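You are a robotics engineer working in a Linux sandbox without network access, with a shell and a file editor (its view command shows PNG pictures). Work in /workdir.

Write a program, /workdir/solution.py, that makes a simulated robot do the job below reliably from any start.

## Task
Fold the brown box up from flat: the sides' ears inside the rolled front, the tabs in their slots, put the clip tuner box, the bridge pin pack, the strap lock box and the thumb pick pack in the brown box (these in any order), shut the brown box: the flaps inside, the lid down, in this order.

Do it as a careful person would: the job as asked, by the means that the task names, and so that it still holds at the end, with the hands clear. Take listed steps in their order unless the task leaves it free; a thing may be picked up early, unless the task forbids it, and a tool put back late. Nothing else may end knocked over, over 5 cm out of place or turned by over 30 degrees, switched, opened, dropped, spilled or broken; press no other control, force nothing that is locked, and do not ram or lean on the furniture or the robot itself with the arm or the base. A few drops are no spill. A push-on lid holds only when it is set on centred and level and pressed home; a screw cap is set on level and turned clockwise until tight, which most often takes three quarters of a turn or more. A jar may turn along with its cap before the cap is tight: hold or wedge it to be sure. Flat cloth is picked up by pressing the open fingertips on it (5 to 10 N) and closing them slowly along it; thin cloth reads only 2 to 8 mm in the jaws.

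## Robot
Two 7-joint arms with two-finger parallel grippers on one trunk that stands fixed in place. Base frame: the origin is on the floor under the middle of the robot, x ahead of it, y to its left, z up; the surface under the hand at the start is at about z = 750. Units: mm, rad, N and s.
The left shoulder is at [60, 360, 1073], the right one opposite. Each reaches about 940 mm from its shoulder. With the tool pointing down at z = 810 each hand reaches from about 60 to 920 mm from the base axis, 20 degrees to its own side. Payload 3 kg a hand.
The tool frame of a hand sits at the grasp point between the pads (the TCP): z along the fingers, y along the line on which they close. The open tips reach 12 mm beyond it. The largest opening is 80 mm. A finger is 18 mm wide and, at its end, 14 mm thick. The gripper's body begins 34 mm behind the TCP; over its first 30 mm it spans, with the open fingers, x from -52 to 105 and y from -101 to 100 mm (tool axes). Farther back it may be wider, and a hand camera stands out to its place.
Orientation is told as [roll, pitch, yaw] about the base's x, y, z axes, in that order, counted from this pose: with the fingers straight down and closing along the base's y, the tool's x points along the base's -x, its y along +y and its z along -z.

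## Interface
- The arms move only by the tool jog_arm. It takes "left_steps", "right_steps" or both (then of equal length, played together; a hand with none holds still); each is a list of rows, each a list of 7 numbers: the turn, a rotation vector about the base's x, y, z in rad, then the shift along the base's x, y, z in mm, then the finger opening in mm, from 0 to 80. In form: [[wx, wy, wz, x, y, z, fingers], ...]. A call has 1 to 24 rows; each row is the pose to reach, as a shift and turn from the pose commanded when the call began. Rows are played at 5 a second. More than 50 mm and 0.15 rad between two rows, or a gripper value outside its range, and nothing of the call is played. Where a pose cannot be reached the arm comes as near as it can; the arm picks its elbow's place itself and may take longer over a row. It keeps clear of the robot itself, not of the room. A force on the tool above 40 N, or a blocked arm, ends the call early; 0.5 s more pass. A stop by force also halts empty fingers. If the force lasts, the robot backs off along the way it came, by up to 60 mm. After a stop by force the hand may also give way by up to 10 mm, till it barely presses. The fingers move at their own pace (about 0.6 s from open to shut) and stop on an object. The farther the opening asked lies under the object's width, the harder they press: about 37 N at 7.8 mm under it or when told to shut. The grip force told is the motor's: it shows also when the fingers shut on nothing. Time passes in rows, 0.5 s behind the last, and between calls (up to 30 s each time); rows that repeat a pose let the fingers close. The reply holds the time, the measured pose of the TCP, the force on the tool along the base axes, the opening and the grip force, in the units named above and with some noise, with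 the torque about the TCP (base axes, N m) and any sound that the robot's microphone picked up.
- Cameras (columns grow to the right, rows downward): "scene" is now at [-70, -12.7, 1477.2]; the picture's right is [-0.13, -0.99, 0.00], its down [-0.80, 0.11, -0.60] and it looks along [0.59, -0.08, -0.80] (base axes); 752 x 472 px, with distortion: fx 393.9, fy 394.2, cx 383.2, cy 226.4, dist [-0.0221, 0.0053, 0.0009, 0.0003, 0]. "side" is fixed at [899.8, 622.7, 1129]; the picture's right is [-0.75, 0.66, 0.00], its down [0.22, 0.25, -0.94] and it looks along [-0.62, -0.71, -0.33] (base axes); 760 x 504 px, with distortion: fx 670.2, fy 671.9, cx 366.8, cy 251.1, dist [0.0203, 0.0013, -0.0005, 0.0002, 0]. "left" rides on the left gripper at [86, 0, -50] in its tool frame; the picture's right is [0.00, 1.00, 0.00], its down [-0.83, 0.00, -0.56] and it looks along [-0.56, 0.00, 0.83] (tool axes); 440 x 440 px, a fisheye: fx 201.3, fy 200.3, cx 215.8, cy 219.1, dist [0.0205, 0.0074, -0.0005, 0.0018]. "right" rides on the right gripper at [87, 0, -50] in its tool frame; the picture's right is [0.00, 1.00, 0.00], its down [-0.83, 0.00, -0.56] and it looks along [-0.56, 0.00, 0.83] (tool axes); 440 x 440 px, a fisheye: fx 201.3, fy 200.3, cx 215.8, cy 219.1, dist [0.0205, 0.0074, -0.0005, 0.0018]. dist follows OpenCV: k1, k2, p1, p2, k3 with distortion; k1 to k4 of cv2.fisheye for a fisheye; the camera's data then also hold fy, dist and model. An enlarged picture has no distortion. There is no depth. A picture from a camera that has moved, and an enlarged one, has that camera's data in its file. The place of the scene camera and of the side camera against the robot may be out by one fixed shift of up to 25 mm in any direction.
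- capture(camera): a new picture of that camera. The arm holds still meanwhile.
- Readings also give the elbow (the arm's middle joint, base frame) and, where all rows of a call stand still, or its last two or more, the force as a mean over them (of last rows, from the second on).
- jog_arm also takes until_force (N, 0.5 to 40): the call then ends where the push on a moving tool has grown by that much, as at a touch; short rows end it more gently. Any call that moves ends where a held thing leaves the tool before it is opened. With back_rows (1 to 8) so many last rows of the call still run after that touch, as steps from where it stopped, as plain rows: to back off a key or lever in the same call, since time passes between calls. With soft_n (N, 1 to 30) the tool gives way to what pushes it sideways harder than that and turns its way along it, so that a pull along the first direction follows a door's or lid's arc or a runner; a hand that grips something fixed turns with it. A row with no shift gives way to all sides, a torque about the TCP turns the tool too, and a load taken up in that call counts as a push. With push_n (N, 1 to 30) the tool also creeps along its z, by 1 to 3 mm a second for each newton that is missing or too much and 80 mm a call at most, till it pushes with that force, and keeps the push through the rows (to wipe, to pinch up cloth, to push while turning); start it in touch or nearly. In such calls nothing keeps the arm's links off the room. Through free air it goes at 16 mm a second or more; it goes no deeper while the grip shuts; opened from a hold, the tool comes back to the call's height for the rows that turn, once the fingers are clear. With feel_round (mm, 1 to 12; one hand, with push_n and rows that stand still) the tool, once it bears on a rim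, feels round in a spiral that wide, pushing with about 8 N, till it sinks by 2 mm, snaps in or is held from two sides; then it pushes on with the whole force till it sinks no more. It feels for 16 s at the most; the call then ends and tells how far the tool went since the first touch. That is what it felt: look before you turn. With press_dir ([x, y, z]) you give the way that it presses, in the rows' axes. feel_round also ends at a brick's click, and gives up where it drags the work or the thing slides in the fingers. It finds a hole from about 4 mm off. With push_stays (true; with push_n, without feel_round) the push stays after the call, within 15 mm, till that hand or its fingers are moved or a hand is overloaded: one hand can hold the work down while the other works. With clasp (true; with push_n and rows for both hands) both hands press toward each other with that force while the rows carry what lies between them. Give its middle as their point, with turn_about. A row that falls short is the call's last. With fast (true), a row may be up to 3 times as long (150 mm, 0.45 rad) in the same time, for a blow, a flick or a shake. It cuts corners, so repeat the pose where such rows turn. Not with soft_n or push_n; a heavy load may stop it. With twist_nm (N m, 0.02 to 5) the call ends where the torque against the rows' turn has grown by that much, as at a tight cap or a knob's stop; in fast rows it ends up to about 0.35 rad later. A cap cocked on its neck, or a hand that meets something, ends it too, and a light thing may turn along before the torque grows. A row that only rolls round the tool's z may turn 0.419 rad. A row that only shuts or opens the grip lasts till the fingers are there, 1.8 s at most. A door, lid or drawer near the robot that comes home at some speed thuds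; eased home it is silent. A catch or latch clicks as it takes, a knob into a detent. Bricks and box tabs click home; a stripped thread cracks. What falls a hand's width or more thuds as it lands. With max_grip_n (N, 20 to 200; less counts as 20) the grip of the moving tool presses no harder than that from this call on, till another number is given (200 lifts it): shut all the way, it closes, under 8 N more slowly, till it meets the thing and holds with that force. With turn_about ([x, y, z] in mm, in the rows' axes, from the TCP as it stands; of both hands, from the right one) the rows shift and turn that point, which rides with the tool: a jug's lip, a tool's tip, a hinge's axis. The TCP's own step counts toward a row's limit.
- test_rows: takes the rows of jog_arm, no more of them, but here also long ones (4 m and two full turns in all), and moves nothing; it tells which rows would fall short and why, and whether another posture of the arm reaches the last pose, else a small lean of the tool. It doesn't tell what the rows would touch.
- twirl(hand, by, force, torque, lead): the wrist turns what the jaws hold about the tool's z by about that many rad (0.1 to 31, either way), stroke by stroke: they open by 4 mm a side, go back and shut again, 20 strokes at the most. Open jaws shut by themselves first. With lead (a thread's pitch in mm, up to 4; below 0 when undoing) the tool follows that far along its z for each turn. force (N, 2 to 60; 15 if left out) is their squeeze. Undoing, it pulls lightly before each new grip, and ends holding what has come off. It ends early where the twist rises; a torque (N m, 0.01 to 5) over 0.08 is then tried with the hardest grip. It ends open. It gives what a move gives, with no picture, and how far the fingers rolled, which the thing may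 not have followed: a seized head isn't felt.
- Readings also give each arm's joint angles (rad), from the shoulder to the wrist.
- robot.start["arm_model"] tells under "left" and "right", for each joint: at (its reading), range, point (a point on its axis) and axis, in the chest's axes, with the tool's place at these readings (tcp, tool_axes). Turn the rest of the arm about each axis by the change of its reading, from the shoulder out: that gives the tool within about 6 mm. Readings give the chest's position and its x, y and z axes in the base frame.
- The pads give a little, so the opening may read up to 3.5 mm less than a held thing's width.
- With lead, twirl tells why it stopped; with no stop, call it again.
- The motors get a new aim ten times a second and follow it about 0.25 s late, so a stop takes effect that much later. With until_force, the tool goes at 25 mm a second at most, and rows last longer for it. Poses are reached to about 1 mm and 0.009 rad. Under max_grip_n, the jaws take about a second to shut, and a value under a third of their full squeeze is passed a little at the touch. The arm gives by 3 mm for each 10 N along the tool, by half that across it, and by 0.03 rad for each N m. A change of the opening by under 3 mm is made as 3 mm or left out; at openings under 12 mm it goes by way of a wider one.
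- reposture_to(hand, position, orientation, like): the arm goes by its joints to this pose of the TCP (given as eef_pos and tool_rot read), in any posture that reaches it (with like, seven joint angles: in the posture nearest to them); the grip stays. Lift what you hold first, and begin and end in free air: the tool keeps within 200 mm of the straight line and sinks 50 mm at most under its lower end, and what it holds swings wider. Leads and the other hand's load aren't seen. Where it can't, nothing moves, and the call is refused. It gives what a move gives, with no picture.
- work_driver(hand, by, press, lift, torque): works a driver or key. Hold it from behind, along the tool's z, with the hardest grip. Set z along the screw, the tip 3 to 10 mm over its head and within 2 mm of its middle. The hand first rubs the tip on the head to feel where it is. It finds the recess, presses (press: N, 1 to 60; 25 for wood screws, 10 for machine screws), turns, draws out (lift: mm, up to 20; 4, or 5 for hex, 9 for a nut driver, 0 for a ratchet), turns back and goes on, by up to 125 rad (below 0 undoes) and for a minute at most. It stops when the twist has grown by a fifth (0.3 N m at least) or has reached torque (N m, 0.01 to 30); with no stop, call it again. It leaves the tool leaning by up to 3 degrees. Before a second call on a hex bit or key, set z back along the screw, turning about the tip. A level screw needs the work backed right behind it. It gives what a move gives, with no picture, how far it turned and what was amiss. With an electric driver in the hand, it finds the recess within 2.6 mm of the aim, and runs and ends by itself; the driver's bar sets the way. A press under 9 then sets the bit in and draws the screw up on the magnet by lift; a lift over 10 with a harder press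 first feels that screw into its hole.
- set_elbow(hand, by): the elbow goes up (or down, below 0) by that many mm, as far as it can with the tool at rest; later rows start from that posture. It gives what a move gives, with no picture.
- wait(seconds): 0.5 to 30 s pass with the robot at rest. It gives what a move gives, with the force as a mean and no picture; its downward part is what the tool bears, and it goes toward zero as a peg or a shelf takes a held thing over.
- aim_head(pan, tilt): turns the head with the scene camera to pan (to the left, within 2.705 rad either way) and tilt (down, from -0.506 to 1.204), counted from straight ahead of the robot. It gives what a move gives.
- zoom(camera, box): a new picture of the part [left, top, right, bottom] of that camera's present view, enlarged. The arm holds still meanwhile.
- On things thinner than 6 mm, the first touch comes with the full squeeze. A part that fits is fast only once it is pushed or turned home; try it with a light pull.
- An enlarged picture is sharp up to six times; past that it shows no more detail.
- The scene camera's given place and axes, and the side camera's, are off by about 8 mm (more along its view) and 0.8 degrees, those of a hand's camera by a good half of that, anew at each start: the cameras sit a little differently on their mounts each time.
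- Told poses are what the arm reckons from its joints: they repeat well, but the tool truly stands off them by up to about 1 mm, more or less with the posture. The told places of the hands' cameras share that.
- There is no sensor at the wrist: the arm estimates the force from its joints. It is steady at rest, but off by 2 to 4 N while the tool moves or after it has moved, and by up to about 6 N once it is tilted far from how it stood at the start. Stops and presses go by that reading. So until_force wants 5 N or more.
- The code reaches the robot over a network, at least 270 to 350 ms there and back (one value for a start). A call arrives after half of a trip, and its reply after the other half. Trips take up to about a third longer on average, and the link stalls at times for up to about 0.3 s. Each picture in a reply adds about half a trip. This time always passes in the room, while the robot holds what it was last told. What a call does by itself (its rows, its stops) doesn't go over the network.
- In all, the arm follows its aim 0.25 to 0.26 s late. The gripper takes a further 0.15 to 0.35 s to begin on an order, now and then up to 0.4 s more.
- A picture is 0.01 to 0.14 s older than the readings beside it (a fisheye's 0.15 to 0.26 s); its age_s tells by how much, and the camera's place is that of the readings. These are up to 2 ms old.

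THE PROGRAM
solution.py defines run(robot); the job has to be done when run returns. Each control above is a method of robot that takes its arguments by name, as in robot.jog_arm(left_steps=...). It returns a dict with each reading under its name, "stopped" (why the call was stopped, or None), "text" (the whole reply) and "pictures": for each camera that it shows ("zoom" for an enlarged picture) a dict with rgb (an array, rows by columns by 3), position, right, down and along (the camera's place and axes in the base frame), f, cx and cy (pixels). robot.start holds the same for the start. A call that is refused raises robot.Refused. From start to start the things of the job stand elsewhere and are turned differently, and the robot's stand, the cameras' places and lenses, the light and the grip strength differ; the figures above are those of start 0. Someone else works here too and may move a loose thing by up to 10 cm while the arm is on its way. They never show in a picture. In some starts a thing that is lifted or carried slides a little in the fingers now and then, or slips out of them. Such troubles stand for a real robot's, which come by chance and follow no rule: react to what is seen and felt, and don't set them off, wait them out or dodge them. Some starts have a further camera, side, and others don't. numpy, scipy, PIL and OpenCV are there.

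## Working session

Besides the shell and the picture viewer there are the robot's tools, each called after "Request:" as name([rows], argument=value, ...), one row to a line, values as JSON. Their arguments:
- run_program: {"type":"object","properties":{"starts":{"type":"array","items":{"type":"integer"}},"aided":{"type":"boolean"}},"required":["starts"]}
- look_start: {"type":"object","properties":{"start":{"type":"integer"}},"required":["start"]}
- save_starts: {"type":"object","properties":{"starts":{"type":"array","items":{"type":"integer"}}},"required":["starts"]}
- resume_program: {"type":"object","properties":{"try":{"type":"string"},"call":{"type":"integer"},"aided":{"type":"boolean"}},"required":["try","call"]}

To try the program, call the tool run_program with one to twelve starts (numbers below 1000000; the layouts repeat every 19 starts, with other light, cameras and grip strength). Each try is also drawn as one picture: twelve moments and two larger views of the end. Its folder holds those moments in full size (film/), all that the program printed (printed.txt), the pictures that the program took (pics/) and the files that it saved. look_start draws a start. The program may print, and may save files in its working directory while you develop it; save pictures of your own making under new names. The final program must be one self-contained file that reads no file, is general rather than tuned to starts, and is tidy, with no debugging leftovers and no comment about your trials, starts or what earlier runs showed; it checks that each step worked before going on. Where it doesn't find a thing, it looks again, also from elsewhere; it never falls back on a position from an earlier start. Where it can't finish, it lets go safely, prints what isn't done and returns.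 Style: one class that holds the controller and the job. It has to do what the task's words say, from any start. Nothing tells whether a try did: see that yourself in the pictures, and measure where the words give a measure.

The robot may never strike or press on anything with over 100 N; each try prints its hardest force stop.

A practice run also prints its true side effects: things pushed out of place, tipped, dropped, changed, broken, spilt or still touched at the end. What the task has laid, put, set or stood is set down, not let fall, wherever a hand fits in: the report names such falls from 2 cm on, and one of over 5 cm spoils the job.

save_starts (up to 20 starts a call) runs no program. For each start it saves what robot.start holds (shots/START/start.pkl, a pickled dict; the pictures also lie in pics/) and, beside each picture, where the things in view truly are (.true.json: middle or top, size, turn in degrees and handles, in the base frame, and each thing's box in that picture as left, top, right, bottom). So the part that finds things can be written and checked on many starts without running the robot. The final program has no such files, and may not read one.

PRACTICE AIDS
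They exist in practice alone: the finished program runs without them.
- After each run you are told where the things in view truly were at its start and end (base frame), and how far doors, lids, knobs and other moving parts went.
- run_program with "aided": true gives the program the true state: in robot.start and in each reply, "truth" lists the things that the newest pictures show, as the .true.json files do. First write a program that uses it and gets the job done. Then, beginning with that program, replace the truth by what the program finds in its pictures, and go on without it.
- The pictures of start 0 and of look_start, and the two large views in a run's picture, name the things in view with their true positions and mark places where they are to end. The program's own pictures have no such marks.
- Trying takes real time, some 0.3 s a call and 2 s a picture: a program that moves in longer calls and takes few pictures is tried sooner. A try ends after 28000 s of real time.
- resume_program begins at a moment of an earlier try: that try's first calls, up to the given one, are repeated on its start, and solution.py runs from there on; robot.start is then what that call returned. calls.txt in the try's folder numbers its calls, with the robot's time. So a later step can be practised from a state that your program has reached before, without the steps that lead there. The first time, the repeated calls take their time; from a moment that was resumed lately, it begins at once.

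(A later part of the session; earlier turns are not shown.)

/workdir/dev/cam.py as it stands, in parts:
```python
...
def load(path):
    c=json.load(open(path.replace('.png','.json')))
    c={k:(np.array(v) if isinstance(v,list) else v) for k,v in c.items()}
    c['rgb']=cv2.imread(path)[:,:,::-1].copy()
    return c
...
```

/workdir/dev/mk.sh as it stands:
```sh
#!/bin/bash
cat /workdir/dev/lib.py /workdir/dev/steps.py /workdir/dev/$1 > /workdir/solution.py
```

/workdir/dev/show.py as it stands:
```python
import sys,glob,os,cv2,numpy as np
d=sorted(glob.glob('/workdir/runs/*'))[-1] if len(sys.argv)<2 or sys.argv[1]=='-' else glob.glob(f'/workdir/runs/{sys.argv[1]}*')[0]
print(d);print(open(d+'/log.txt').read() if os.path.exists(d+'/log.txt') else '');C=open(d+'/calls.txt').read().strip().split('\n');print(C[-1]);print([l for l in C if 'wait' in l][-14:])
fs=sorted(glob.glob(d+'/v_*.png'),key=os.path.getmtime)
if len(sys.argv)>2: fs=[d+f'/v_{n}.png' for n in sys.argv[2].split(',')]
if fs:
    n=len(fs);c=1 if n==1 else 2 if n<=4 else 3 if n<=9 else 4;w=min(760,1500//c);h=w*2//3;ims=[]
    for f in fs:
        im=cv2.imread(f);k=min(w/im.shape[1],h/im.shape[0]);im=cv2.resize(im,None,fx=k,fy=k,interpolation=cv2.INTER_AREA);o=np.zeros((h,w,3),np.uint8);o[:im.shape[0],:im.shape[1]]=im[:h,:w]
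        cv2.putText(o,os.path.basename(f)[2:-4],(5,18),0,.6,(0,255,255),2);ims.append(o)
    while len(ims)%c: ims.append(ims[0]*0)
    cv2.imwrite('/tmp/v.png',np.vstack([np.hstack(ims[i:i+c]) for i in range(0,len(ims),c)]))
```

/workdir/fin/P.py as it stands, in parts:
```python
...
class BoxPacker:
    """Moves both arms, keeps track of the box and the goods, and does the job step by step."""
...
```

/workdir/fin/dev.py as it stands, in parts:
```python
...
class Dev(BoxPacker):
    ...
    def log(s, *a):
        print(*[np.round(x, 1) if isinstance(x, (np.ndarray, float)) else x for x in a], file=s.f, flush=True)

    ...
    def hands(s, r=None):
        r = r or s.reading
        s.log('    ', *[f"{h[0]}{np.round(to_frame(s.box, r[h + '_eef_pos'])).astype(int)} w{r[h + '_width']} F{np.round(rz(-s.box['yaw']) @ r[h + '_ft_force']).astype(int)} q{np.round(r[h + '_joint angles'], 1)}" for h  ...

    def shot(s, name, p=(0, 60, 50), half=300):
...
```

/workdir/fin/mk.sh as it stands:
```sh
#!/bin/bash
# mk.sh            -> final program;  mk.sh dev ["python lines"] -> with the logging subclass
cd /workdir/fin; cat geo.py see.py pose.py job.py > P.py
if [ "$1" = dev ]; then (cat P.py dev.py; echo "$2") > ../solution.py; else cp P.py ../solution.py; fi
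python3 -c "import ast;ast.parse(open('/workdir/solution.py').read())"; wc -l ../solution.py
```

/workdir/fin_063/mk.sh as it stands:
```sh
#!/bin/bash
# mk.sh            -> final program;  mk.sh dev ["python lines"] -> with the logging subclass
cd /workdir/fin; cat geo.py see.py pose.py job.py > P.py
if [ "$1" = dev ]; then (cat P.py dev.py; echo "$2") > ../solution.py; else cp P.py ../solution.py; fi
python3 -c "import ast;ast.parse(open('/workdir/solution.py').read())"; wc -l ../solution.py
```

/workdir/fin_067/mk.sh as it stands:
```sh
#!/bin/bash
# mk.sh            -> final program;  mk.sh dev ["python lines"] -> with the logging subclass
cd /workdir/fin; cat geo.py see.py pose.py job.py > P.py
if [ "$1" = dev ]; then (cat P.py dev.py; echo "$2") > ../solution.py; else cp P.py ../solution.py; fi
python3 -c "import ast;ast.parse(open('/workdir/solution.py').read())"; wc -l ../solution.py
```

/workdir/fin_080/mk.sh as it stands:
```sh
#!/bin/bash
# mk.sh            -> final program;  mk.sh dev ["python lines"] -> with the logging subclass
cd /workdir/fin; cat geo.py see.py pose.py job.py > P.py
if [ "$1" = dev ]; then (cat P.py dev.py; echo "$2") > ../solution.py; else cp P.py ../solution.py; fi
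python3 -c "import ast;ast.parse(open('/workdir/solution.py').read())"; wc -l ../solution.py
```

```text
truly, at the start (base frame, mm): brown box middle [483.0, -132.0, 751.0], turned -11.0 degrees; clip tuner box middle [414.0, -395.0, 759.0], turned -79.0 degrees; brown box inside top [483.0, -130.0, 753.0], turned -11.0 degrees; bridge pin pack middle [387.0, 321.0, 758.0], turned -129.0 degrees; strap lock box middle [546.0, -351.0, 759.0], turned -97.0 degrees; thumb pick pack middle [489.0, 282.0, 758.0], turned -132.0 degrees; brown box inner wall middle [450.0, -302.0, 751.0], turned to -0.0 degrees (shut 90.0, open 0.0); brown box wall top middle [455.0, -274.0, 751.0], turned to -0.0 degrees (shut 90.0, open 0.0); brown box right front ear middle [553.0, -265.0, 751.0], turned to 0.0 degrees (shut 90.0, open 0.0); brown box front wall middle [461.0, -247.0, 751.0], turned to -0.0 degrees (shut 90.0, open 0.0); brown box lid flap middle [546.0, 197.0, 751.0], turned to 0.0 degrees (shut 90.0, open 0.0); brown box lid middle [526.0, 92.0, 751.0], turned to -0.0 degrees (shut 90.0, open 0.0); brown box left front ear middle [368.0, -230.0, 752.0], turned to -0.0 degrees (shut 90.0, open 0.0); brown box left lid wing middle [444.0, 111.0, 751.0], turned to 0.0 degrees (shut 90.0, open 0.0); brown box right lid wing middle [609.0, 80.0, 751.0], turned to -0.0 degrees (shut 90.0, open 0.0); cross screwdriver middle [645.0, 220.0, 765.0], turned -97.0 degrees
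truly, at the end (base frame, mm): brown box middle [466.0, -141.0, 751.0], turned 0.0 degrees; clip tuner box middle [441.0, -172.0, 762.0], turned -179.0 degrees; brown box inside top [466.0, -139.0, 753.0], turned 0.0 degrees; bridge pin pack middle [501.0, -167.0, 761.0], turned -89.0 degrees; strap lock box middle [490.0, -99.0, 762.0], turned -179.0 degrees; thumb pick pack middle [435.0, -105.0, 761.0], turned -91.0 degrees; brown box wall top middle [466.0, -229.0, 802.0], turned to 77.9 degrees (shut 90.0, open 0.0); brown box right front ear middle [506.0, -229.0, 777.0], turned to 89.6 degrees (shut 90.0, open 0.0); brown box front wall middle [466.0, -233.0, 777.0], turned to 89.6 degrees (shut 90.0, open 0.0); brown box inner wall middle [466.0, -225.0, 778.0], turned to 101.1 degrees (shut 90.0, open 0.0); brown box lid flap middle [466.0, -221.0, 777.0], turned to 86.4 degrees (shut 90.0, open 0.0); brown box left front ear middle [426.0, -229.0, 777.0], turned to 89.6 degrees (shut 90.0, open 0.0); cross screwdriver middle [622.0, 227.0, 765.0], turned -114.0 degrees; brown box lid middle [466.0, -134.0, 800.0], turned to 93.5 degrees (shut 90.0, open 0.0); brown box right side middle [535.0, -140.0, 777.0], turned to 89.9 degrees (shut 90.0, open 0.0); brown box right lid wing middle [531.0, -136.0, 780.0], turned to 87.9 degrees (shut 90.0, open 0.0)
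truly, parts that move: brown box inner wall turns from 90 (shut) to 0 (open) degrees: -0 at the start, -0 to 115.9 on the way, 101.1 at the end; brown box wall top turns from 90 (shut) to 0 (open) degrees: -0 at the start, -0 to 81.2 on the way, 77.9 at the end; brown box right front ear turns from 90 (shut) to 0 (open) degrees: 0 at the start, -53.4 to 90 on the way, 89.6 at the end; brown box front wall turns from 90 (shut) to 0 (open) degrees: -0 at the start, -0 to 90.5 on the way, 89.6 at the end; brown box lid flap turns from 90 (shut) to 0 (open) degrees: 0 at the start, -0.6 to 109.9 on the way, 86.4 at the end; brown box lid turns from 90 (shut) to 0 (open) degrees: -0 at the start, -0.1 to 93.5 on the way, 93.5 at the end; brown box left front ear turns from 90 (shut) to 0 (open) degrees: -0 at the start, -49.2 to 153.7 on the way, 89.6 at the end; brown box left lid wing turns from 90 (shut) to 0 (open) degrees: 0 at the start, -0.1 to 157.8 on the way, 87.9 at the end

start 15: the program ran to its end; ended at 199 s after 100 calls; force stops 6, the hardest at 40 N; side effects: none; picture: runs/081_start15/film.png
truly, at the start (base frame, mm): brown box middle [527.0, -47.0, 751.0], turned 13.0 degrees; clip tuner box middle [432.0, -263.0, 759.0], turned -83.0 degrees; brown box inside top [527.0, -46.0, 753.0], turned 13.0 degrees; bridge pin pack middle [434.0, 388.0, 758.0], turned 17.0 degrees; strap lock box middle [591.0, -343.0, 759.0], turned -127.0 degrees; thumb pick pack middle [574.0, 342.0, 758.0], turned -75.0 degrees; cross screwdriver middle [695.0, 270.0, 765.0], turned -97.0 degrees; brown box right lid wing middle [558.0, 197.0, 751.0], turned to 0.0 degrees (shut 90.0, open 0.0); brown box left front ear middle [462.0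, -183.0, 751.0], turned to -0.0 degrees (shut 90.0, open 0.0); brown box right back ear middle [593.0, 87.0, 751.0], turned to 0.0 degrees (shut 90.0, open 0.0); largest hex key middle [777.0, 280.0, 765.0], turned to -0.0 degrees (shut 0.0, open 180.0); brown box inner wall middle [566.0, -216.0, 751.0], turned to 0.0 degrees (shut 90.0, open 0.0); brown box wall top middle [560.0, -189.0, 751.0], turned to -0.0 degrees (shut 90.0, open 0.0); brown box lid middle [477.0, 175.0, 751.0], turned to 0.0 degrees (shut 90.0, open 0.0); second hex key middle [783.0, 286.0, 765.0], turned to -0.0 degrees (shut 0.0, open 180.0); brown box front wall middle [553.0, -161.0, 751.0], turned to -0.0 degrees (shut 90.0, open 0.0)
truly, at the end (base frame, mm): brown box middle [527.0, -47.0, 751.0], turned 13.0 degrees; clip tuner box middle [436.0, -306.0, 759.0], turned 179.0 degrees; brown box inside top [527.0, -46.0, 753.0], turned 13.0 degrees; bridge pin pack middle [434.0, 388.0, 758.0], turned 17.0 degrees; strap lock box middle [591.0, -343.0, 759.0], turned -127.0 degrees; thumb pick pack middle [574.0, 342.0, 758.0], turned -75.0 degrees; brown box inner wall middle [566.0, -216.0, 751.0], turned to 0.0 degrees (shut 90.0, open 0.0); brown box wall top middle [560.0, -189.0, 751.0], turned to -0.0 degrees (shut 90.0, open 0.0); brown box front wall middle [553.0, -161.0, 751.0], turned to -0.0 degrees (shut 90.0, open 0.0); brown box left front ear middle [462.0, -183.0, 751.0], turned to -0.0 degrees (shut 90.0, open 0.0); brown box right front ear middle [645.0, -141.0, 751.0], turned to -0.0 degrees (shut 90.0, open 0.0); cross screwdriver middle [695.0, 270.0, 765.0], turned -97.0 degrees; brown box lid flap middle [453.0, 279.0, 751.0], turned to 0.0 degrees (shut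 90.0, open 0.0); brown box right lid wing middle [558.0, 197.0, 751.0], turned to 0.0 degrees (shut 90.0, open 0.0); brown box lid middle [477.0, 175.0, 751.0], turned to 0.0 degrees (shut 90.0, open 0.0); largest hex key middle [777.0, 280.0, 765.0], turned to -0.0 degrees (shut 0.0, open 180.0)
truly, parts that move: brown box right lid wing turns from 90 (shut) to 0 (open) degrees: 0 at the start, 0 to 0 on the way, 0 at the end; brown box left front ear turns from 90 (shut) to 0 (open) degrees: -0 at the start, -0 to -0 on the way, -0 at the end; brown box right back ear turns from 90 (shut) to 0 (open) degrees: 0 at the start, 0 to 0 on the way, 0 at the end; largest hex key turns from 0 (shut) to 180 (open) degrees: -0 at the start, -0 to -0 on the way, -0 at the end; brown box inner wall turns from 90 (shut) to 0 (open) degrees: 0 at the start, 0 to 0 on the way, 0 at the end; brown box wall top turns from 90 (shut) to 0 (open) degrees: -0 at the start, -0 to -0 on the way, -0 at the end; brown box lid turns from 90 (shut) to 0 (open) degrees: 0 at the start, 0 to 0 on the way, 0 at the end; second hex key turns from 0 (shut) to 180 (open) degrees: -0 at the start, -0 to -0 on the way, -0 at the end
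Trouble while trying to bring the blank to the bench's edge: stopped in row 4 (left hand): the force on the tool passed its limit at 40 N (the readings are from after the stop); the commanded pose is now the measured one
Trouble while trying to bring the blank to the bench's edge: stopped in row 5 (left hand): the force on the tool passed its limit at 40 N (the readings are from after the stop); the commanded pose is now the measured one
Trouble while trying to bring the blank to the bench's edge: stopped in row 4 (left hand): the force on the tool passed its limit at 40 N (the readings are from after the stop); the commanded pose is now the measured one
Trouble while trying to bring the blank to the bench's edge: stopped in row 4 (left hand): the force on the tool passed its limit at 40 N (the readings are from after the stop); the commanded pose is now the measured one
Trouble while trying to bring the blank to the bench's edge: stopped in row 4 (left hand): the force on the tool passed its limit at 40 N (the readings are from after the stop); the commanded pose is now the measured one
Trouble while trying to bring the blank to the bench's edge: stopped in row 4 (left hand): the force on the tool passed its limit at 40 N (the readings are from after the stop); the commanded pose is now the measured one
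Not done: folding the box up, packing the goods, shutting the box (could not bring the blank to the bench's edge).
```

```bash
cd /workdir/fin && python3 show.py 081 15 | cut -c1-230 | head -12; python3 show.py 081 8 | cut -c1-230 | grep -v TROUBLE | uniq; python3 show.py 081 9 | cut -c1-230| grep -v TROUBLE | uniq | head -58
```

```text
== 081_start15
 19.5 at(161,-47,12.8) err(0.9,-0.5,-0.3) q0.99 F3,2 
  edge 367.1 -0.1 work(467,-55) 4
MARK #11 survey
  park ctb from(-141,-188,85) to(-146,-233,-13) lean0
  spot ctb True 130 0.85 at(-141,-189,85) err(-0.0,-0.1,0.5) 
 62.4 at(161,-47,12.8) moved(0,0,0.0) err(0.9,-0.3,-0.3) q0.98 F4,2 
  contacts (-71.3, 336) (133.3, 10)
  ! 73.9 skim:1012 stopped in row 4 (left hand): the force on the tool passed its limit at 40 N (the readings
     l[-80 336  13] w0.0 F[ 0  1 -1] q[-1.1  0.7  1.   2.7 -1.5  0.6 -0. ] r[142   9  14] w0.0 F[ 0 -1 -1] q[-1.8 -1.4  2.   1.4  1.3  1.2 -1.8]
  TROUBLE stopped in row 4 (left hand): the force on the tool passed its limit at 40 N (th
     l[-80 336  13] w0.0 F[ 0  1 -1] q[-1.1  0.7  1.   2.7 -1.5  0.6 -0. ] r[142   9  14] w0.0 F[ 0 -1 -1] q[-1.8 -1.4  2.   1.4  1.3  1.2 -1.8]
== 081_start8
 20.7 at(120,-165,6.2) err(0.5,0.0,0.4) q0.96 F5,2 
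  edge 365.1 0.1 work(465,-107) 4
MARK #11 survey
 49.0 at(114,-107,6.3) moved(-0,-2,0.0) err(-0.1,-0.4,0.4) q0.95 F4,8 
  contacts (71.3, 336) (80.8, -162)
 70.7 at(91,-106,0.3) moved(1,3,0.3) err(0.8,0.8,0.4) q0.94 F7,5  #34 bring the blank to the
 95.9 at(94,-106,0.1) moved(2,-0,-0.2) err(0.1,0.5,0.2) ns=34 q0.97 F21,4  #46 near side 44 #47 push the blank back
 123.7 at(95,-107,0.4) moved(2,-1,0.3) err(0.6,-0.4,0.6) fs=15/16 q0.86 F16,5  #60 far side 16
 148.9 at(94,-107,0.6) moved(-1,1,0.1) err(0.7,0.1,-0.3) fs=49/48 q0.94 F5,19  #73 far side 50
 176.8 at(98,-108,1.3) moved(4,-1,0.7) err(0.7,0.4,0.4) fw=18/17 q0.94 F21,3  #86 far wing 18
 205.3 at(98,-107,1.4) moved(-0,0,0.1) err(0.5,0.8,0.6) nw=19/16 q0.93 F27,6  #99 near wing 18
 246.4 at(103,-107,2.3) moved(5,-0,0.8) err(0.5,-0.2,0.4) fw=89/87 nw=85/86 q0.85 F21,19  #117 near wing and
 287.1 at(107,-108,3.3) moved(4,-1,1.0) err(0.2,-0.1,0.4) fs=81/81 ns=78 q0.79 F18,23  #136 near side and
 317.0 at(107,-108,3.5) moved(1,-0,0.2) err(0.8,-0.2,0.6) ffe=84/79 nfe=83/82 q0.84 F19,5  #148 near front ea
 348.1 at(108,-108,3.6) moved(1,-0,0.2) err(1.3,-0.3,-0.3) fr=17/17 q0.87 F4,26  #163 front 18
  ! 380.0 latch:1206 stopped in row 6 (right hand): the held thing left the tool; the commanded pose is now the
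     l[ 68 133 117] w29.5 F[0 0 0] q[-0.7  1.   1.2  2.2 -1.1  0.7 -0.3] r[  0 -72  29] w27.4 F[ 2 -1  0] q[-1.5 -0.9  2.1  2.4  1.3  0.8 -0.5]
 411.9 at(111,-201,32.0) moved(-3,-109,28.4) err(-0.0,-21.7,1.1) fr=75/51 to=80/48 in=84/63 fs=84/83 ffe=83/82 ns=82/82 nfe=83/83 q0.61 F4,11 
  ! 425.6 roll_front:1195 stopped in row 12 (right hand): the force on the tool passed its limit at 48 N (the readin
     l[70 45 38] w2.5 F[0 2 0] q[-0.   1.   0.8  1.9 -1.3  0.5  0.6] r[  1 -77  60] w43.9 F[ 1 -1  7] q[-1.8 -0.8  2.   2.3  1.2  1.  -1.2]
  shot 1 trouble fr=59 to=45 in=76 ba=2 fs=90 ffe=88 fbe=-25 ns=90 nfe=91 nbe=-25 [ 1. 21.  1.] 0.0
 437.9 at(102,-188,31.8) moved(-0,15,-0.2) err(-1.6,-6.1,-0.1) fr=54/51 to=82/45 in=78/64 fs=83/82 ffe=84/81 ns=85/81 nfe=84/82 q0.74 F4,7 
  ! 449.2 roll_front:1195 stopped in row 12 (right hand): the force on the tool passed its limit at 44 N (the readin
     l[70 47 38] w2.5 F[-1  4  0] q[ 0.   0.9  0.8  1.9 -1.3  0.4  0.6] r[  2 -87  66] w43.9 F[ 3 -4  6] q[-1.9 -0.7  2.1  2.4  1.1  0.9 -1.2]
  shot 2 trouble fr=56 to=79 in=33 ba=2 fs=90 ffe=88 fbe=-24 ns=86 nfe=92 nbe=-25 [ 1. 10.  2.] 0.0
 461.6 at(100,-186,31.7) moved(-0,3,-0.1) err(-1.6,-8.2,-0.2) fr=56/51 to=80/53 in=84/36 fs=82/81 ffe=84/80 ns=80/81 nfe=84/82 q0.78 F4,8 
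  ! 474.9 roll_front:1198 left hand out of reach, approached as far as the arm can: row 4 (row 4: the arm would meet the other arm; short by 14.0 mm and 0.0 rad)
     l[69 45 68] w29.5 F[ 1 -1 -2] q[-0.   0.8  0.8  2.  -1.2  0.4  0.6] r[ -1 -73  43] w43.9 F[1 0 1] q[-1.7 -0.8  2.1  2.4  1.3  0.8 -1.2]
  shot 3 trouble fr=83 to=64 in=66 ba=2 fs=90 ffe=89 fbe=-24 ns=90 nfe=89 nbe=-25 [-0.  7.  1.] 0.0
 485.3 at(101,-188,32.0) moved(-1,-3,0.4) err(-1.2,-9.1,0.2) fr=57/51 to=82/53 in=84/36 fs=82/81 ffe=84/80 ns=85/81 nfe=84/82 q0.64 F4,3 
  shot 4 end fr=51 to=53 in=36 fs=81 fw=87 ffe=80 fbe=-24 ns=81 nfe=82 [1. 9. 1.] 0.0
END 497.2 61
== 081_start9
 18.7 at(136,-53,-10.5) err(1.0,0.2,0.4) q0.97 F2,3 
  edge 467.1 -0.1 work(567,-49) 4
MARK #11 survey
  contacts (71.3, 336) (80.8, -162)
 53.0 at(94,-54,-0.1) moved(4,-5,-0.1) err(1.0,0.4,-0.2) q0.96 F6,6 q2=-1.40 #24 bring the blank to the
 76.3 at(98,-54,0.1) moved(4,-1,0.1) err(1.0,0.8,-0.1) ns=44 q0.98 F20,6 q2=-1.41 #34 near side 44 #35 push the blank back
 101.4 at(100,-53,-0.1) moved(1,1,-0.1) err(1.5,0.7,-0.2) fs=16/16 q0.82 F17,7 q2=-1.45 #46 far side 16
 124.2 at(99,-54,0.0) moved(-1,-1,0.1) err(0.9,-0.1,-0.1) fs=49/48 q0.97 F6,19  #57 far side 50
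 149.1 at(102,-55,0.7) moved(3,-1,0.7) err(1.3,0.7,-0.4) fw=18/18 q0.96 F18,5 q2=-1.43 #68 far wing 18
 173.8 at(100,-56,0.2) moved(-2,-1,-0.5) err(1.1,0.9,0.1) nw=13/13 q0.97 F29,5 q2=-1.45 #79 near wing 18
 212.1 at(112,-55,1.6) moved(12,2,1.3) err(0.7,0.5,-0.6) fw=89/88 nw=84/83 q0.96 F20,18 q2=-1.42 #96 near wing and
 252.5 at(114,-55,2.4) moved(2,-0,0.8) err(1.0,0.3,0.2) fs=80/80 ns=80 q0.75 F19,20  #114 near side and
 282.5 at(115,-55,2.4) moved(1,-0,0.0) err(1.6,0.1,0.3) ffe=83/79 nfe=83/83 q0.85 F21,3  #126 near front ea
  ! 298.2 tilt_over_front:1169 stopped in row 6 (right hand): the force on the tool passed its limit at 40 N (the reading
     l[ 65 233 160] w0.0 F[ 1  0 -1] q[-0.8  1.   1.3  2.  -1.   1.1 -0.6] r[   1 -127   18] w39.8 F[0 1 1] q[-2.  -0.9  2.3  2.1  1.4  0.9 -2.3]
  shot 1 trouble fr=-0 to=1 in=0 li=-2 fs=79 fw=88 ffe=79 fbe=-24 ns=80 nfe=83 [0. 1. 1.] 1.0
 307.5 at(117,-55,2.7) moved(2,0,0.3) err(1.6,-0.7,-0.4) fr=3/-0 q0.80 F4,24 
 337.9 at(118,-55,2.6) moved(2,-0,-0.1) err(1.4,-1.0,-0.6) fr=19/17 q0.84 F3,23  #153 front 18
  ! 365.8 latch:1206 stopped in row 6 (right hand): the held thing left the tool; the commanded pose is now the
     l[ 69 134 118] w29.7 F[1 1 0] q[-0.7  1.2  1.2  1.9 -1.1  0.9 -0.6] r[  0 -71  28] w27.2 F[-2  0  1] q[-1.7 -1.   2.1  2.   1.2  0.9 -0.3]
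  ! 376.2 latch:1214 heard: click, click
 391.7 at(120,-22,2.5) moved(3,16,-0.1) err(1.9,0.2,0.3) fr=90/89 to=90/85 in=90/94 fs=90/89 ffe=90/90 ns=90 nfe=90/90 q0.82 F4,10  #177 roll the front in 90,9
 424.5 at(120,-22,2.8) moved(0,-0,0.4) err(2.1,-0.3,-0.3) fbe=84 nbe=85 q0.93 F3,2  #192 near back ear
 462.6 at(95,-62,-0.0) moved(-5,-4,-0.0) err(2.0,-3.6,-0.1) fl=63/62 q0.88 F3,2 q2=-1.44 #210 flap 62
  spot ctb True 130 0.88 at(0,-314,129) err(0.5,3.0,0.0) 
  spot ctb True 80 0.83 at(-21,-35,0) err(2.0,-1.1,0.0) 
 490.0 at(95,-63,0.3) moved(-0,-2,0.3) err(2.6,-2.4,0.1) q0.91 F2,2  #227 pack the clip tuner bo
  spot bpp True 130 0.78 at(15,428,106) err(-0.4,-0.5,6.5) 
  spot ctb True 80 0.77 at(-21,-33,-0) err(2.1,-1.9,0.0) 
  spot bpp True 80 0.81 at(39,-26,82) err(2.1,-1.4,-2.5) 
 518.8 at(95,-64,0.2) moved(0,-0,-0.0) err(1.8,-2.6,0.1) q0.94 F2,2  #243 pack the bridge pin pa
  spot tpp True 130 0.80 at(134,417,16) err(1.1,-0.0,0.5) 
     l[134 418  20] w0.0 F[2 1 1] q[-0.9  1.2  1.1  1.8 -1.2  1.  -0.6] r[  40 -279  192] w80.1 F[0 0 1] q[-1.8 -0.9  1.7  2.1  1.   1.2 -2.2]
  shot 2 trouble fl=62 fw=88 [-2.  3.  1.] 0.0
 538.9 at(95,-63,0.1) moved(-0,0,-0.1) err(1.7,-2.2,0.0) q0.93 F3,2 
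  spot tpp True 130 0.78 at(131,513,10) err(1.9,-2.8,-0.5) 
     l[-32  37  32] w0.0 F[2 0 1] q[-0.2  1.   1.   1.9 -1.1  0.9  1.4] r[  39 -281  192] w80.1 F[-1  1  0] q[-1.8 -0.9  1.7  2.2  1.   1.2 -2.2]
  shot 3 trouble fr=89 to=85 in=94 ba=2 fs=89 ffe=90 fbe=90 ns=89 nfe=90 nbe=93 [-2. -1.  1.] 0.0
 570.0 at(95,-65,0.3) moved(1,-2,0.2) err(2.4,-0.9,0.2) q0.95 F3,2 
  spot tpp False 300 0.45 None None 
  spot tpp True 130 0.63 at(-33,36,91) err(0.9,-0.3,1.5) 
  spot ctb True 80 0.69 at(-25,-34,-0) err(-0.1,-1.4,-1.0) 
  spot bpp True 80 0.74 at(36,-27,82) err(0.4,-0.9,-2.5) 
  spot tpp True 80 0.79 at(-36,36,90) err(0.4,0.1,0.0) 
 608.6 at(94,-65,0.8) moved(-1,-0,0.4) err(2.1,-2.3,-0.4) q0.87 F2,28  #297 pack the thumb pick pa
  spot slb True 130 0.84 at(141,-323,64) err(0.5,0.0,-0.5) 
  spot ctb True 80 0.70 at(-24,-33,1) err(-0.4,-0.7,0.5) 
  spot bpp True 80 0.72 at(38,-30,85) err(1.6,-0.2,-2.5) 
  spot tpp True 80 0.82 at(-35,37,91) err(0.1,0.8,1.5) 
  spot slb True 80 0.77 at(27,43,2) err(3.1,1.8,2.0) 
 635.5 at(94,-65,0.8) moved(0,0,0.0) err(2.4,-1.9,-0.3) q0.98 F3,2  #313 pack the strap lock bo
 674.3 at(97,-63,1.0) moved(2,2,0.2) err(1.9,0.1,-0.1) ba=11 li=23/-0 q0.96 F6,8  #329 raise the lid 32,6
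  ! 696.3 close_lid:1403 stopped in row 6 (left hand): the force on the tool passed its limit at 49 N (the readings
     l[ 4 66 94] w79.5 F[1 0 3] q[-0.7  1.2  1.2  2.  -1.2  0.6  1.1] r[   1 -183   80] w0.0 F[1 0 0] q[ 2.  -1.  -1.9  2.3 -1.1  0.8 -0.8]
  shot 4 trouble fr=90 to=85 in=94 ba=91 li=39 fw=87 ffe=90 fbe=94 nfe=90 nbe=94 [  3. -28.   1.] -1.0
 704.3 at(102,-97,1.4) moved(4,-34,0.4) err(1.8,0.1,0.3) ba=39 li=29/18 fl=36/64 q0.74 F3,2 
  ! 725.3 close_lid:1403 stopped in row 6 (left hand): the force on the tool passed its limit at 53 N (the readings
```

```bash
cd /workdir/fin && python3 show.py 081 9 -p '0[4-7]' -t 14| cut -c1-200| grep -v TROUBLE; python3 - <<'E'
import pickle
L=pickle.load(open('/workdir/runs/081_start9/looks.pkl','rb'))
print([(i,round(l['T']['near wing']['now'])) for i,l in enumerate(L) if 'near wing' in l['T']])
E
```

```text
== 081_start9
  ! 749.5 close_lid:1400 stopped in row 5 (left hand): the force on the tool passed its limit at 52 N (the readings
     l[  3  95 126] w79.8 F[5 5 2] q[-0.6  1.2  1.2  2.  -1.   0.4  1.1] r[ 70 -63  40] w2.8 F[-2 -4  3] q[ 2.2 -1.3 -2.   2.  -1.   0.7 -1. ]
     l[  3  95 126] w79.8 F[5 5 2] q[-0.6  1.2  1.2  2.  -1.   0.4  1.1] r[ 70 -63  40] w2.8 F[-2 -4  3] q[ 2.2 -1.3 -2.   2.  -1.   0.7 -1. ]
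  shot 6 trouble fr=90 to=85 in=94 ba=58 li=64 fs=89 fw=86 ffe=90 fbe=100 nw=71 [-0. -4.  1.] 1.0
 759.5 at(105,-145,3.0) moved(2,-3,0.9) err(2.1,0.2,-0.1) ba=27 li=48/42 fl=36/63 q0.77 F7,5 
  ! 774.9 close_lid:1400 stopped in row 5 (left hand): the force on the tool passed its limit at 48 N (the readings
     l[  3  97 126] w79.8 F[1 2 5] q[-0.5  1.1  1.1  2.  -1.   0.4  1.1] r[ 70 -62  41] w2.8 F[-1 -4  3] q[ 2.2 -1.3 -2.   2.  -0.9  0.7 -1.1]
     l[  3  97 126] w79.8 F[1 2 5] q[-0.5  1.1  1.1  2.  -1.   0.4  1.1] r[ 70 -62  41] w2.8 F[-1 -4  3] q[ 2.2 -1.3 -2.   2.  -0.9  0.7 -1.1]
  shot 7 trouble fr=90 to=85 in=94 ba=60 li=64 fs=90 fw=87 ffe=90 fbe=96 nw=70 [-0. -2.  1.] 1.0
 785.2 at(107,-141,6.4) moved(2,4,3.4) err(1.9,6.0,2.3) ba=47 li=47/42 fl=47/63 q0.76 F11,7 
  shot 8 end fr=90 to=85 in=94 li=42 fl=63 fs=90 fw=87 ffe=90 nfe=90 [-2. -6.  1.] -2.0
END 795.4 76
[(0, 0), (1, 0), (2, 0), (3, 0), (4, 0), (5, 13), (6, 83), (7, 83), (8, 83), (9, 83), (10, 83), (11, 83), (12, 83), (13, 83), (14, 83), (15, 83), (16, 83), (17, 83), (18, 83), (19, 83), (20, 83), (21, 83), (22, 83), (23, 71), (24, 70)]
```

View /tmp/v.png

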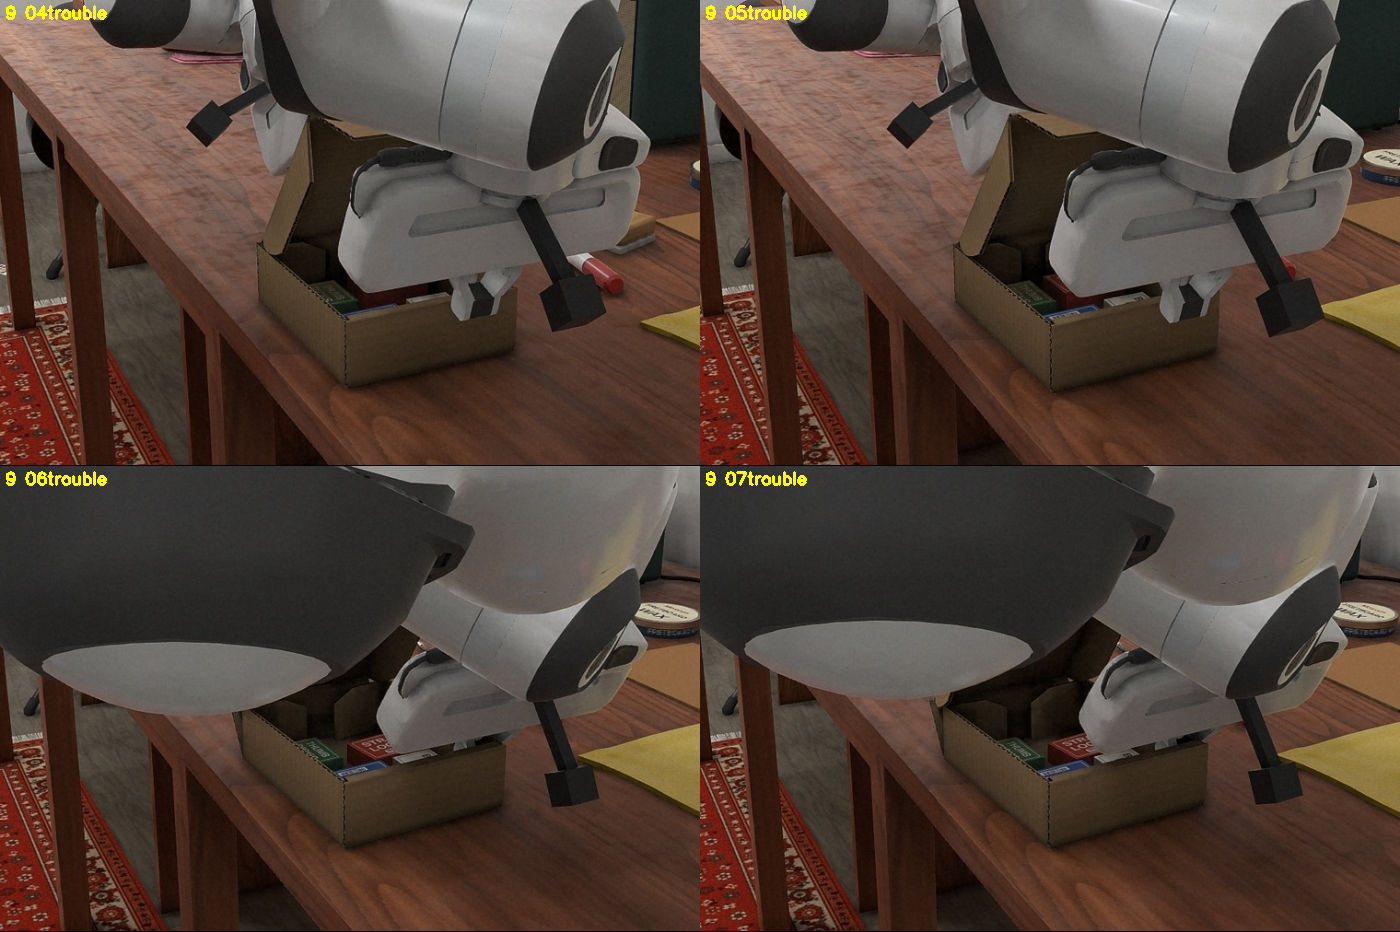

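```bash
cd /workdir/runs/081_start8; sed -n 163,192p calls.txt | tr '\n' ';'; ls film; ls pics | grep -v json | tail -14 | tr '\n' ' '; python3 -c "
import cv2,numpy as np,glob
fs=sorted(glob.glob('film/*.png'))[8:11]+['v_01trouble.jpg']
ims=[cv2.resize(cv2.imread(f),(700,466),interpolation=cv2.INTER_AREA) for f in fs]
cv2.imwrite('/tmp/v.png',np.vstack([np.hstack(ims[:2]),np.hstack(ims[2:])]))"
```

```text
163 351.3 s wait;164 354.1 s jog_arm;165 356.3 s jog_arm;166 358.2 s jog_arm;167 363.8 s jog_arm;168 365.3 s jog_arm;169 367.7 s jog_arm;170 370.4 s jog_arm;171 374.3 s jog_arm;172 377.0 s jog_arm;173 380.0 s jog_arm;174 382.1 s jog_arm;175 386.1 s jog_arm;176 388.2 s jog_arm;177 392.3 s jog_arm;178 394.3 s jog_arm;179 398.4 s jog_arm;180 404.9 s jog_arm;181 406.9 s jog_arm;182 409.3 s jog_arm;183 410.4 s reposture_to;184 411.9 s reposture_to;185 412.2 s capture;186 412.9 s capture;187 419.0 s jog_arm;188 420.3 s jog_arm;189 422.1 s jog_arm;190 425.6 s jog_arm;191 425.9 s zoom;192 428.0 s jog_arm;00_0s.png
01_21s.png
02_49s.png
03_72s.png
04_99s.png
05_132s.png
06_167s.png
07_208s.png
08_266s.png
09_330s.png
10_409s.png
11_498s.png
197_left.png 198_right.png 224_left.png 225_right.png 230_zoom.png 239_left.png 240_right.png 245_zoom.png 254_left.png 255_right.png 261_zoom.png 269_left.png 270_right.png 277_zoom.png 
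```

View /tmp/v.png

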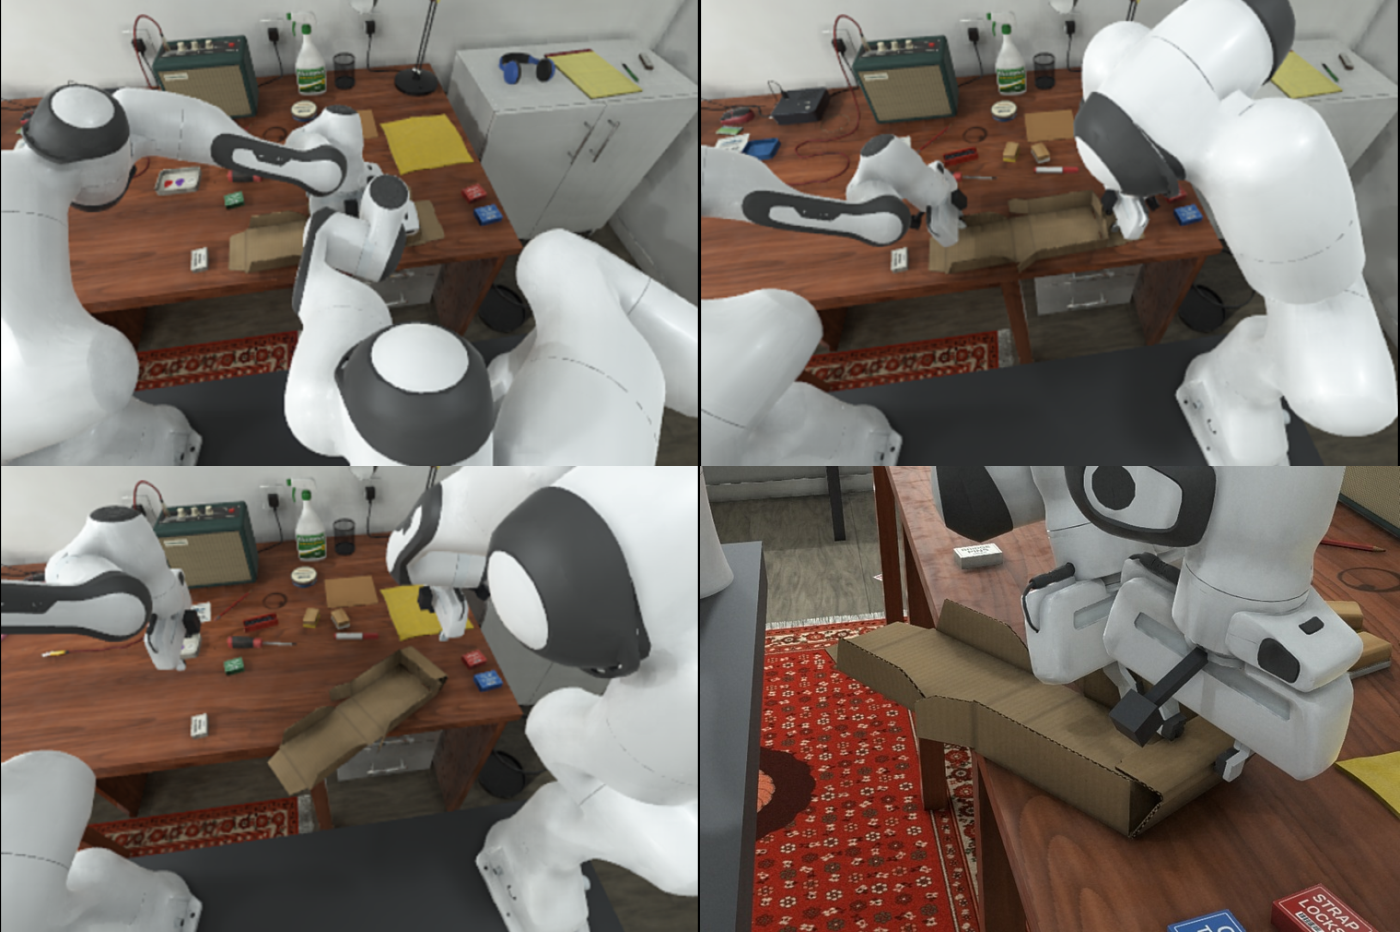

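```bash
cd /workdir/fin; ./mk.sh dev "Dev.STOP='roll'; Dev.SHOTS=('roll_front','latch','release')
_shot=Dev.shot
Dev.shot=lambda s,n,p=(0,-70,40),half=150:_shot(s,n,p,half)
_ach=BoxPacker.achieve
BoxPacker.achieve=lambda s,w,d,st,e=None,a=3:_ach(s,w,d,st,e,1)"
```

```text
1593 ../solution.py
```

Request:
resume_program(try="081_start8", call=163, aided=true)

```text
start 8: the program ran to its end; ended at 415 s after 39 calls; force stops 0; side effects: none; picture: runs/082_start8/film.png
truly, at the start (base frame, mm): brown box middle [485.0, -165.0, 751.0], turned 6.0 degrees; clip tuner box middle [469.0, -442.0, 759.0], turned -82.0 degrees; brown box inside top [485.0, -163.0, 753.0], turned 6.0 degrees; bridge pin pack middle [438.0, 317.0, 758.0], turned 7.0 degrees; strap lock box middle [546.0, -430.0, 759.0], turned -75.0 degrees; thumb pick pack middle [619.0, 248.0, 758.0], turned -78.0 degrees; brown box lid flap middle [448.0, 168.0, 751.0], turned to 0.0 degrees (shut 90.0, open 0.0); brown box right lid wing middle [543.0, 74.0, 751.0], turned to 0.0 degrees (shut 90.0, open 0.0); brown box lid middle [460.0, 62.0, 751.0], turned to 0.0 degrees (shut 90.0, open 0.0); cross screwdriver middle [695.0, 170.0, 765.0], turned -97.0 degrees; brown box left lid wing middle [376.0, 56.0, 751.0], turned to 0.0 degrees (shut 90.0, open 0.0); brown box right back ear middle [566.0, -39.0, 751.0], turned to 0.0 degrees (shut 90.0, open 0.0); brown box back wall middle [472.0, -49.0, 751.0], turned to -0.0 degrees (shut 90.0, open 0.0); brown box inner wall middle [504.0, -337.0, 751.0], turned to 0.0 degrees (shut 90.0, open 0.0); brown box wall top middle [501.0, -309.0, 751.0], turned to -0.0 degrees (shut 90.0, open 0.0); brown box left front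 ear middle [405.0, -292.0, 751.0], turned to -0.0 degrees (shut 90.0, open 0.0)
truly, at the end (base frame, mm): brown box middle [472.0, -75.0, 751.0], turned 4.0 degrees; clip tuner box middle [469.0, -442.0, 759.0], turned -82.0 degrees; brown box inside top [472.0, -73.0, 753.0], turned 4.0 degrees; bridge pin pack middle [438.0, 317.0, 758.0], turned 7.0 degrees; strap lock box middle [546.0, -430.0, 759.0], turned -75.0 degrees; thumb pick pack middle [619.0, 248.0, 758.0], turned -78.0 degrees; brown box wall top middle [479.0, -163.0, 802.0], turned to 86.2 degrees (shut 90.0, open 0.0); brown box lid flap middle [448.0, 259.0, 753.0], turned to 0.3 degrees (shut 90.0, open 0.0); brown box front wall middle [479.0, -167.0, 777.0], turned to 89.4 degrees (shut 90.0, open 0.0); brown box right front ear middle [519.0, -160.0, 777.0], turned to 89.6 degrees (shut 90.0, open 0.0); brown box inner wall middle [479.0, -159.0, 777.0], turned to 93.0 degrees (shut 90.0, open 0.0); brown box left front ear middle [439.0, -166.0, 777.0], turned to 89.6 degrees (shut 90.0, open 0.0); brown box right lid wing middle [521.0, 161.0, 773.0], turned to 87.1 degrees (shut 90.0, open 0.0); brown box lid middle [456.0, 153.0, 753.0], turned to -1.7 degrees (shut 90.0, open 0.0); brown box left lid wing middle [389.0, 151.0, 773.0], turned to 85.4 degrees (shut 90.0, open 0.0); brown box right side middle [542.0, -70.0, 777.0], turned to 89.0 degrees (shut 90.0, open 0.0)
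truly, parts that move: brown box lid flap turns from 90 (shut) to 0 (open) degrees: 0 at the start, 0 to 0.3 on the way, 0.3 at the end; brown box right lid wing turns from 90 (shut) to 0 (open) degrees: 0 at the start, 0 to 160.6 on the way, 87.1 at the end; brown box lid turns from 90 (shut) to 0 (open) degrees: 0 at the start, -3 to 7.6 on the way, -1.7 at the end; brown box left lid wing turns from 90 (shut) to 0 (open) degrees: 0 at the start, -0.3 to 158.1 on the way, 85.4 at the end; brown box right back ear turns from 90 (shut) to 0 (open) degrees: 0 at the start, -56 to 3.8 on the way, -24.6 at the end; brown box back wall turns from 90 (shut) to 0 (open) degrees: -0 at the start, -0 to 19 on the way, 1.8 at the end; brown box inner wall turns from 90 (shut) to 0 (open) degrees: 0 at the start, 0 to 102.8 on the way, 93 at the end; brown box wall top turns from 90 (shut) to 0 (open) degrees: -0 at the start, -0 to 97.3 on the way, 86.2 at the end
```

```bash
cd /workdir/fin; python3 show.py - | sed 's/ q\[[^]]*\]//g' | cut -c1-150
```

```text
== 082_start8
resumed ir/runs/081_start8/state.pkl ['fold the front 18']
  shot 1 roll_fron fr=88 to=78 in=47 ba=1 fs=90 ffe=90 fbe=-25 ns=88 nfe=91 [1. 0. 1.] -1.0
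     l[70 45 37] w2.5 F[-2  0  0] r[  0 -56  52] w0.0 F[ 1 -1  4]
  shot 2 roll_fron fr=48 to=42 in=24 ba=2 fs=90 ffe=87 fbe=-25 ns=81 nfe=82 [2. 0. 1.] 0.0
     l[71 46 37] w2.5 F[ 0  0 -1] r[   0 -190  107] w0.0 F[1 0 0]
  shot 3 roll_fron fr=90 to=76 in=43 ba=2 fs=90 ffe=90 fbe=-25 ns=88 nfe=93 [ 2. -1.  1.] 0.0
     l[71 45 37] w2.5 F[0 0 0] r[  0 -73  44] w44.3 F[ 2 -1  2]
  shot 4 roll_fron fr=88 to=78 in=43 ba=2 fs=88 fw=87 ffe=90 fbe=-25 ns=88 nfe=91 [2. 0. 1.] 0.0
     l[ 70 135 117] w29.5 F[-3 -2 -1] r[  0 -74  44] w44.6 F[ 3 -2  2]
  shot 5 latch fr=90 to=97 in=59 ba=2 fs=90 fw=87 ffe=90 fbe=-25 ns=90 nfe=90 [1. 8. 1.] 0.0
     l[ 71 136 117] w29.5 F[-2 -1 -2] r[  0 -72  26] w25.9 F[ 0 -2  6]
  shot 6 latch fr=90 to=78 in=103 ba=2 fs=89 fw=87 ffe=90 fbe=-25 ns=89 nfe=90 [ 1. 16.  1.] 0.0
     l[ 71 119 117] w29.5 F[-2  0 -1] r[  0 -72  26] w9.4 F[1 0 2]
  ! 393.5 latch:1214 heard: click, click
  shot 7 latch fr=90 to=84 in=95 ba=2 fs=89 fw=87 ffe=90 fbe=-25 ns=89 nfe=90 [ 1. 15.  1.] 0.0
     l[ 71 119 117] w29.5 F[-2  0  0] r[  0 -72  24] w15.1 F[ 2  2 -1]
  shot 8 latch fr=90 to=84 in=96 ba=2 fs=89 fw=87 ffe=90 fbe=-25 ns=89 nfe=90 [ 1. 16.  2.] 0.0
     l[ 71 119 117] w29.5 F[-1  0  0] r[  0 -72  24] w9.0 F[2 2 0]
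  shot 9 latch fr=89 to=86 in=93 ba=2 fs=89 fw=87 ffe=90 fbe=-25 ns=89 nfe=90 [ 1. 16.  1.] 0.0
     l[ 71 119 117] w29.5 F[-2  0  0] r[  0 -72  24] w15.1 F[2 1 0]
  shot 10 release fr=89 to=86 in=93 ba=2 fs=89 fw=87 ffe=90 fbe=-25 ns=89 nfe=90 [ 1. 16.  1.] 0.0
     l[ 71 119 117] w29.5 F[-2  0 -1] r[  0 -72  74] w24.1 F[ 1 -1 -1]
 410.3 at(108,-76,4.5) moved(2,16,0.9) err(1.6,-0.7,0.6) fr=90/89 to=90/86 in=90/93 fs=90/89 ffe=90/90 ns=90 nfe=90/90 q0.77 F4,6  #201 roll the front
  shot 11 end fr=89 to=86 in=93 li=-2 fl=0 fs=89 fw=87 ffe=90 nw=85 nfe=90 [-2.  1.  1.] -1.0
END 414.3 6
```

View /tmp/v.png

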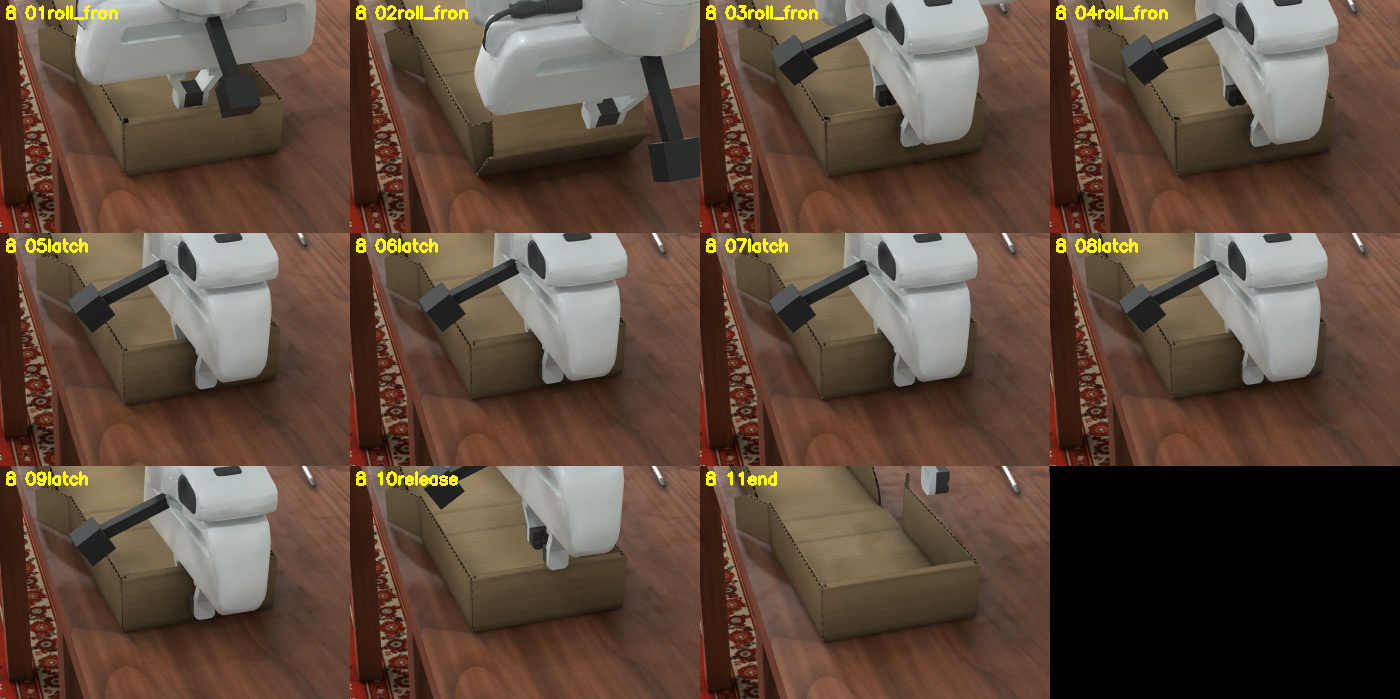

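```bash
cd /workdir/fin; cat > x3.py <<'E'
Dev.STOP='roll'
_shot=Dev.shot
Dev.shot=lambda s,n,p=(0,-70,40),half=130:_shot(s,n,p,half)
_ach=BoxPacker.achieve
BoxPacker.achieve=lambda s,w,d,st,e=None,a=3:_ach(s,w,d,st,e,1)
def move(s,*a,**k):
    BoxPacker.move(s,*a,**k)
    if traceback.extract_stack()[-2].name in('latch','release'):
        s.k=getattr(s,'k',0)+1;s.log(s.now);s.hands()
        if s.k>=FROM: s.shot('l')
Dev.move=move
E
./mk.sh dev "$(cat x3.py)
FROM=3"
```

```text
1600 ../solution.py
```

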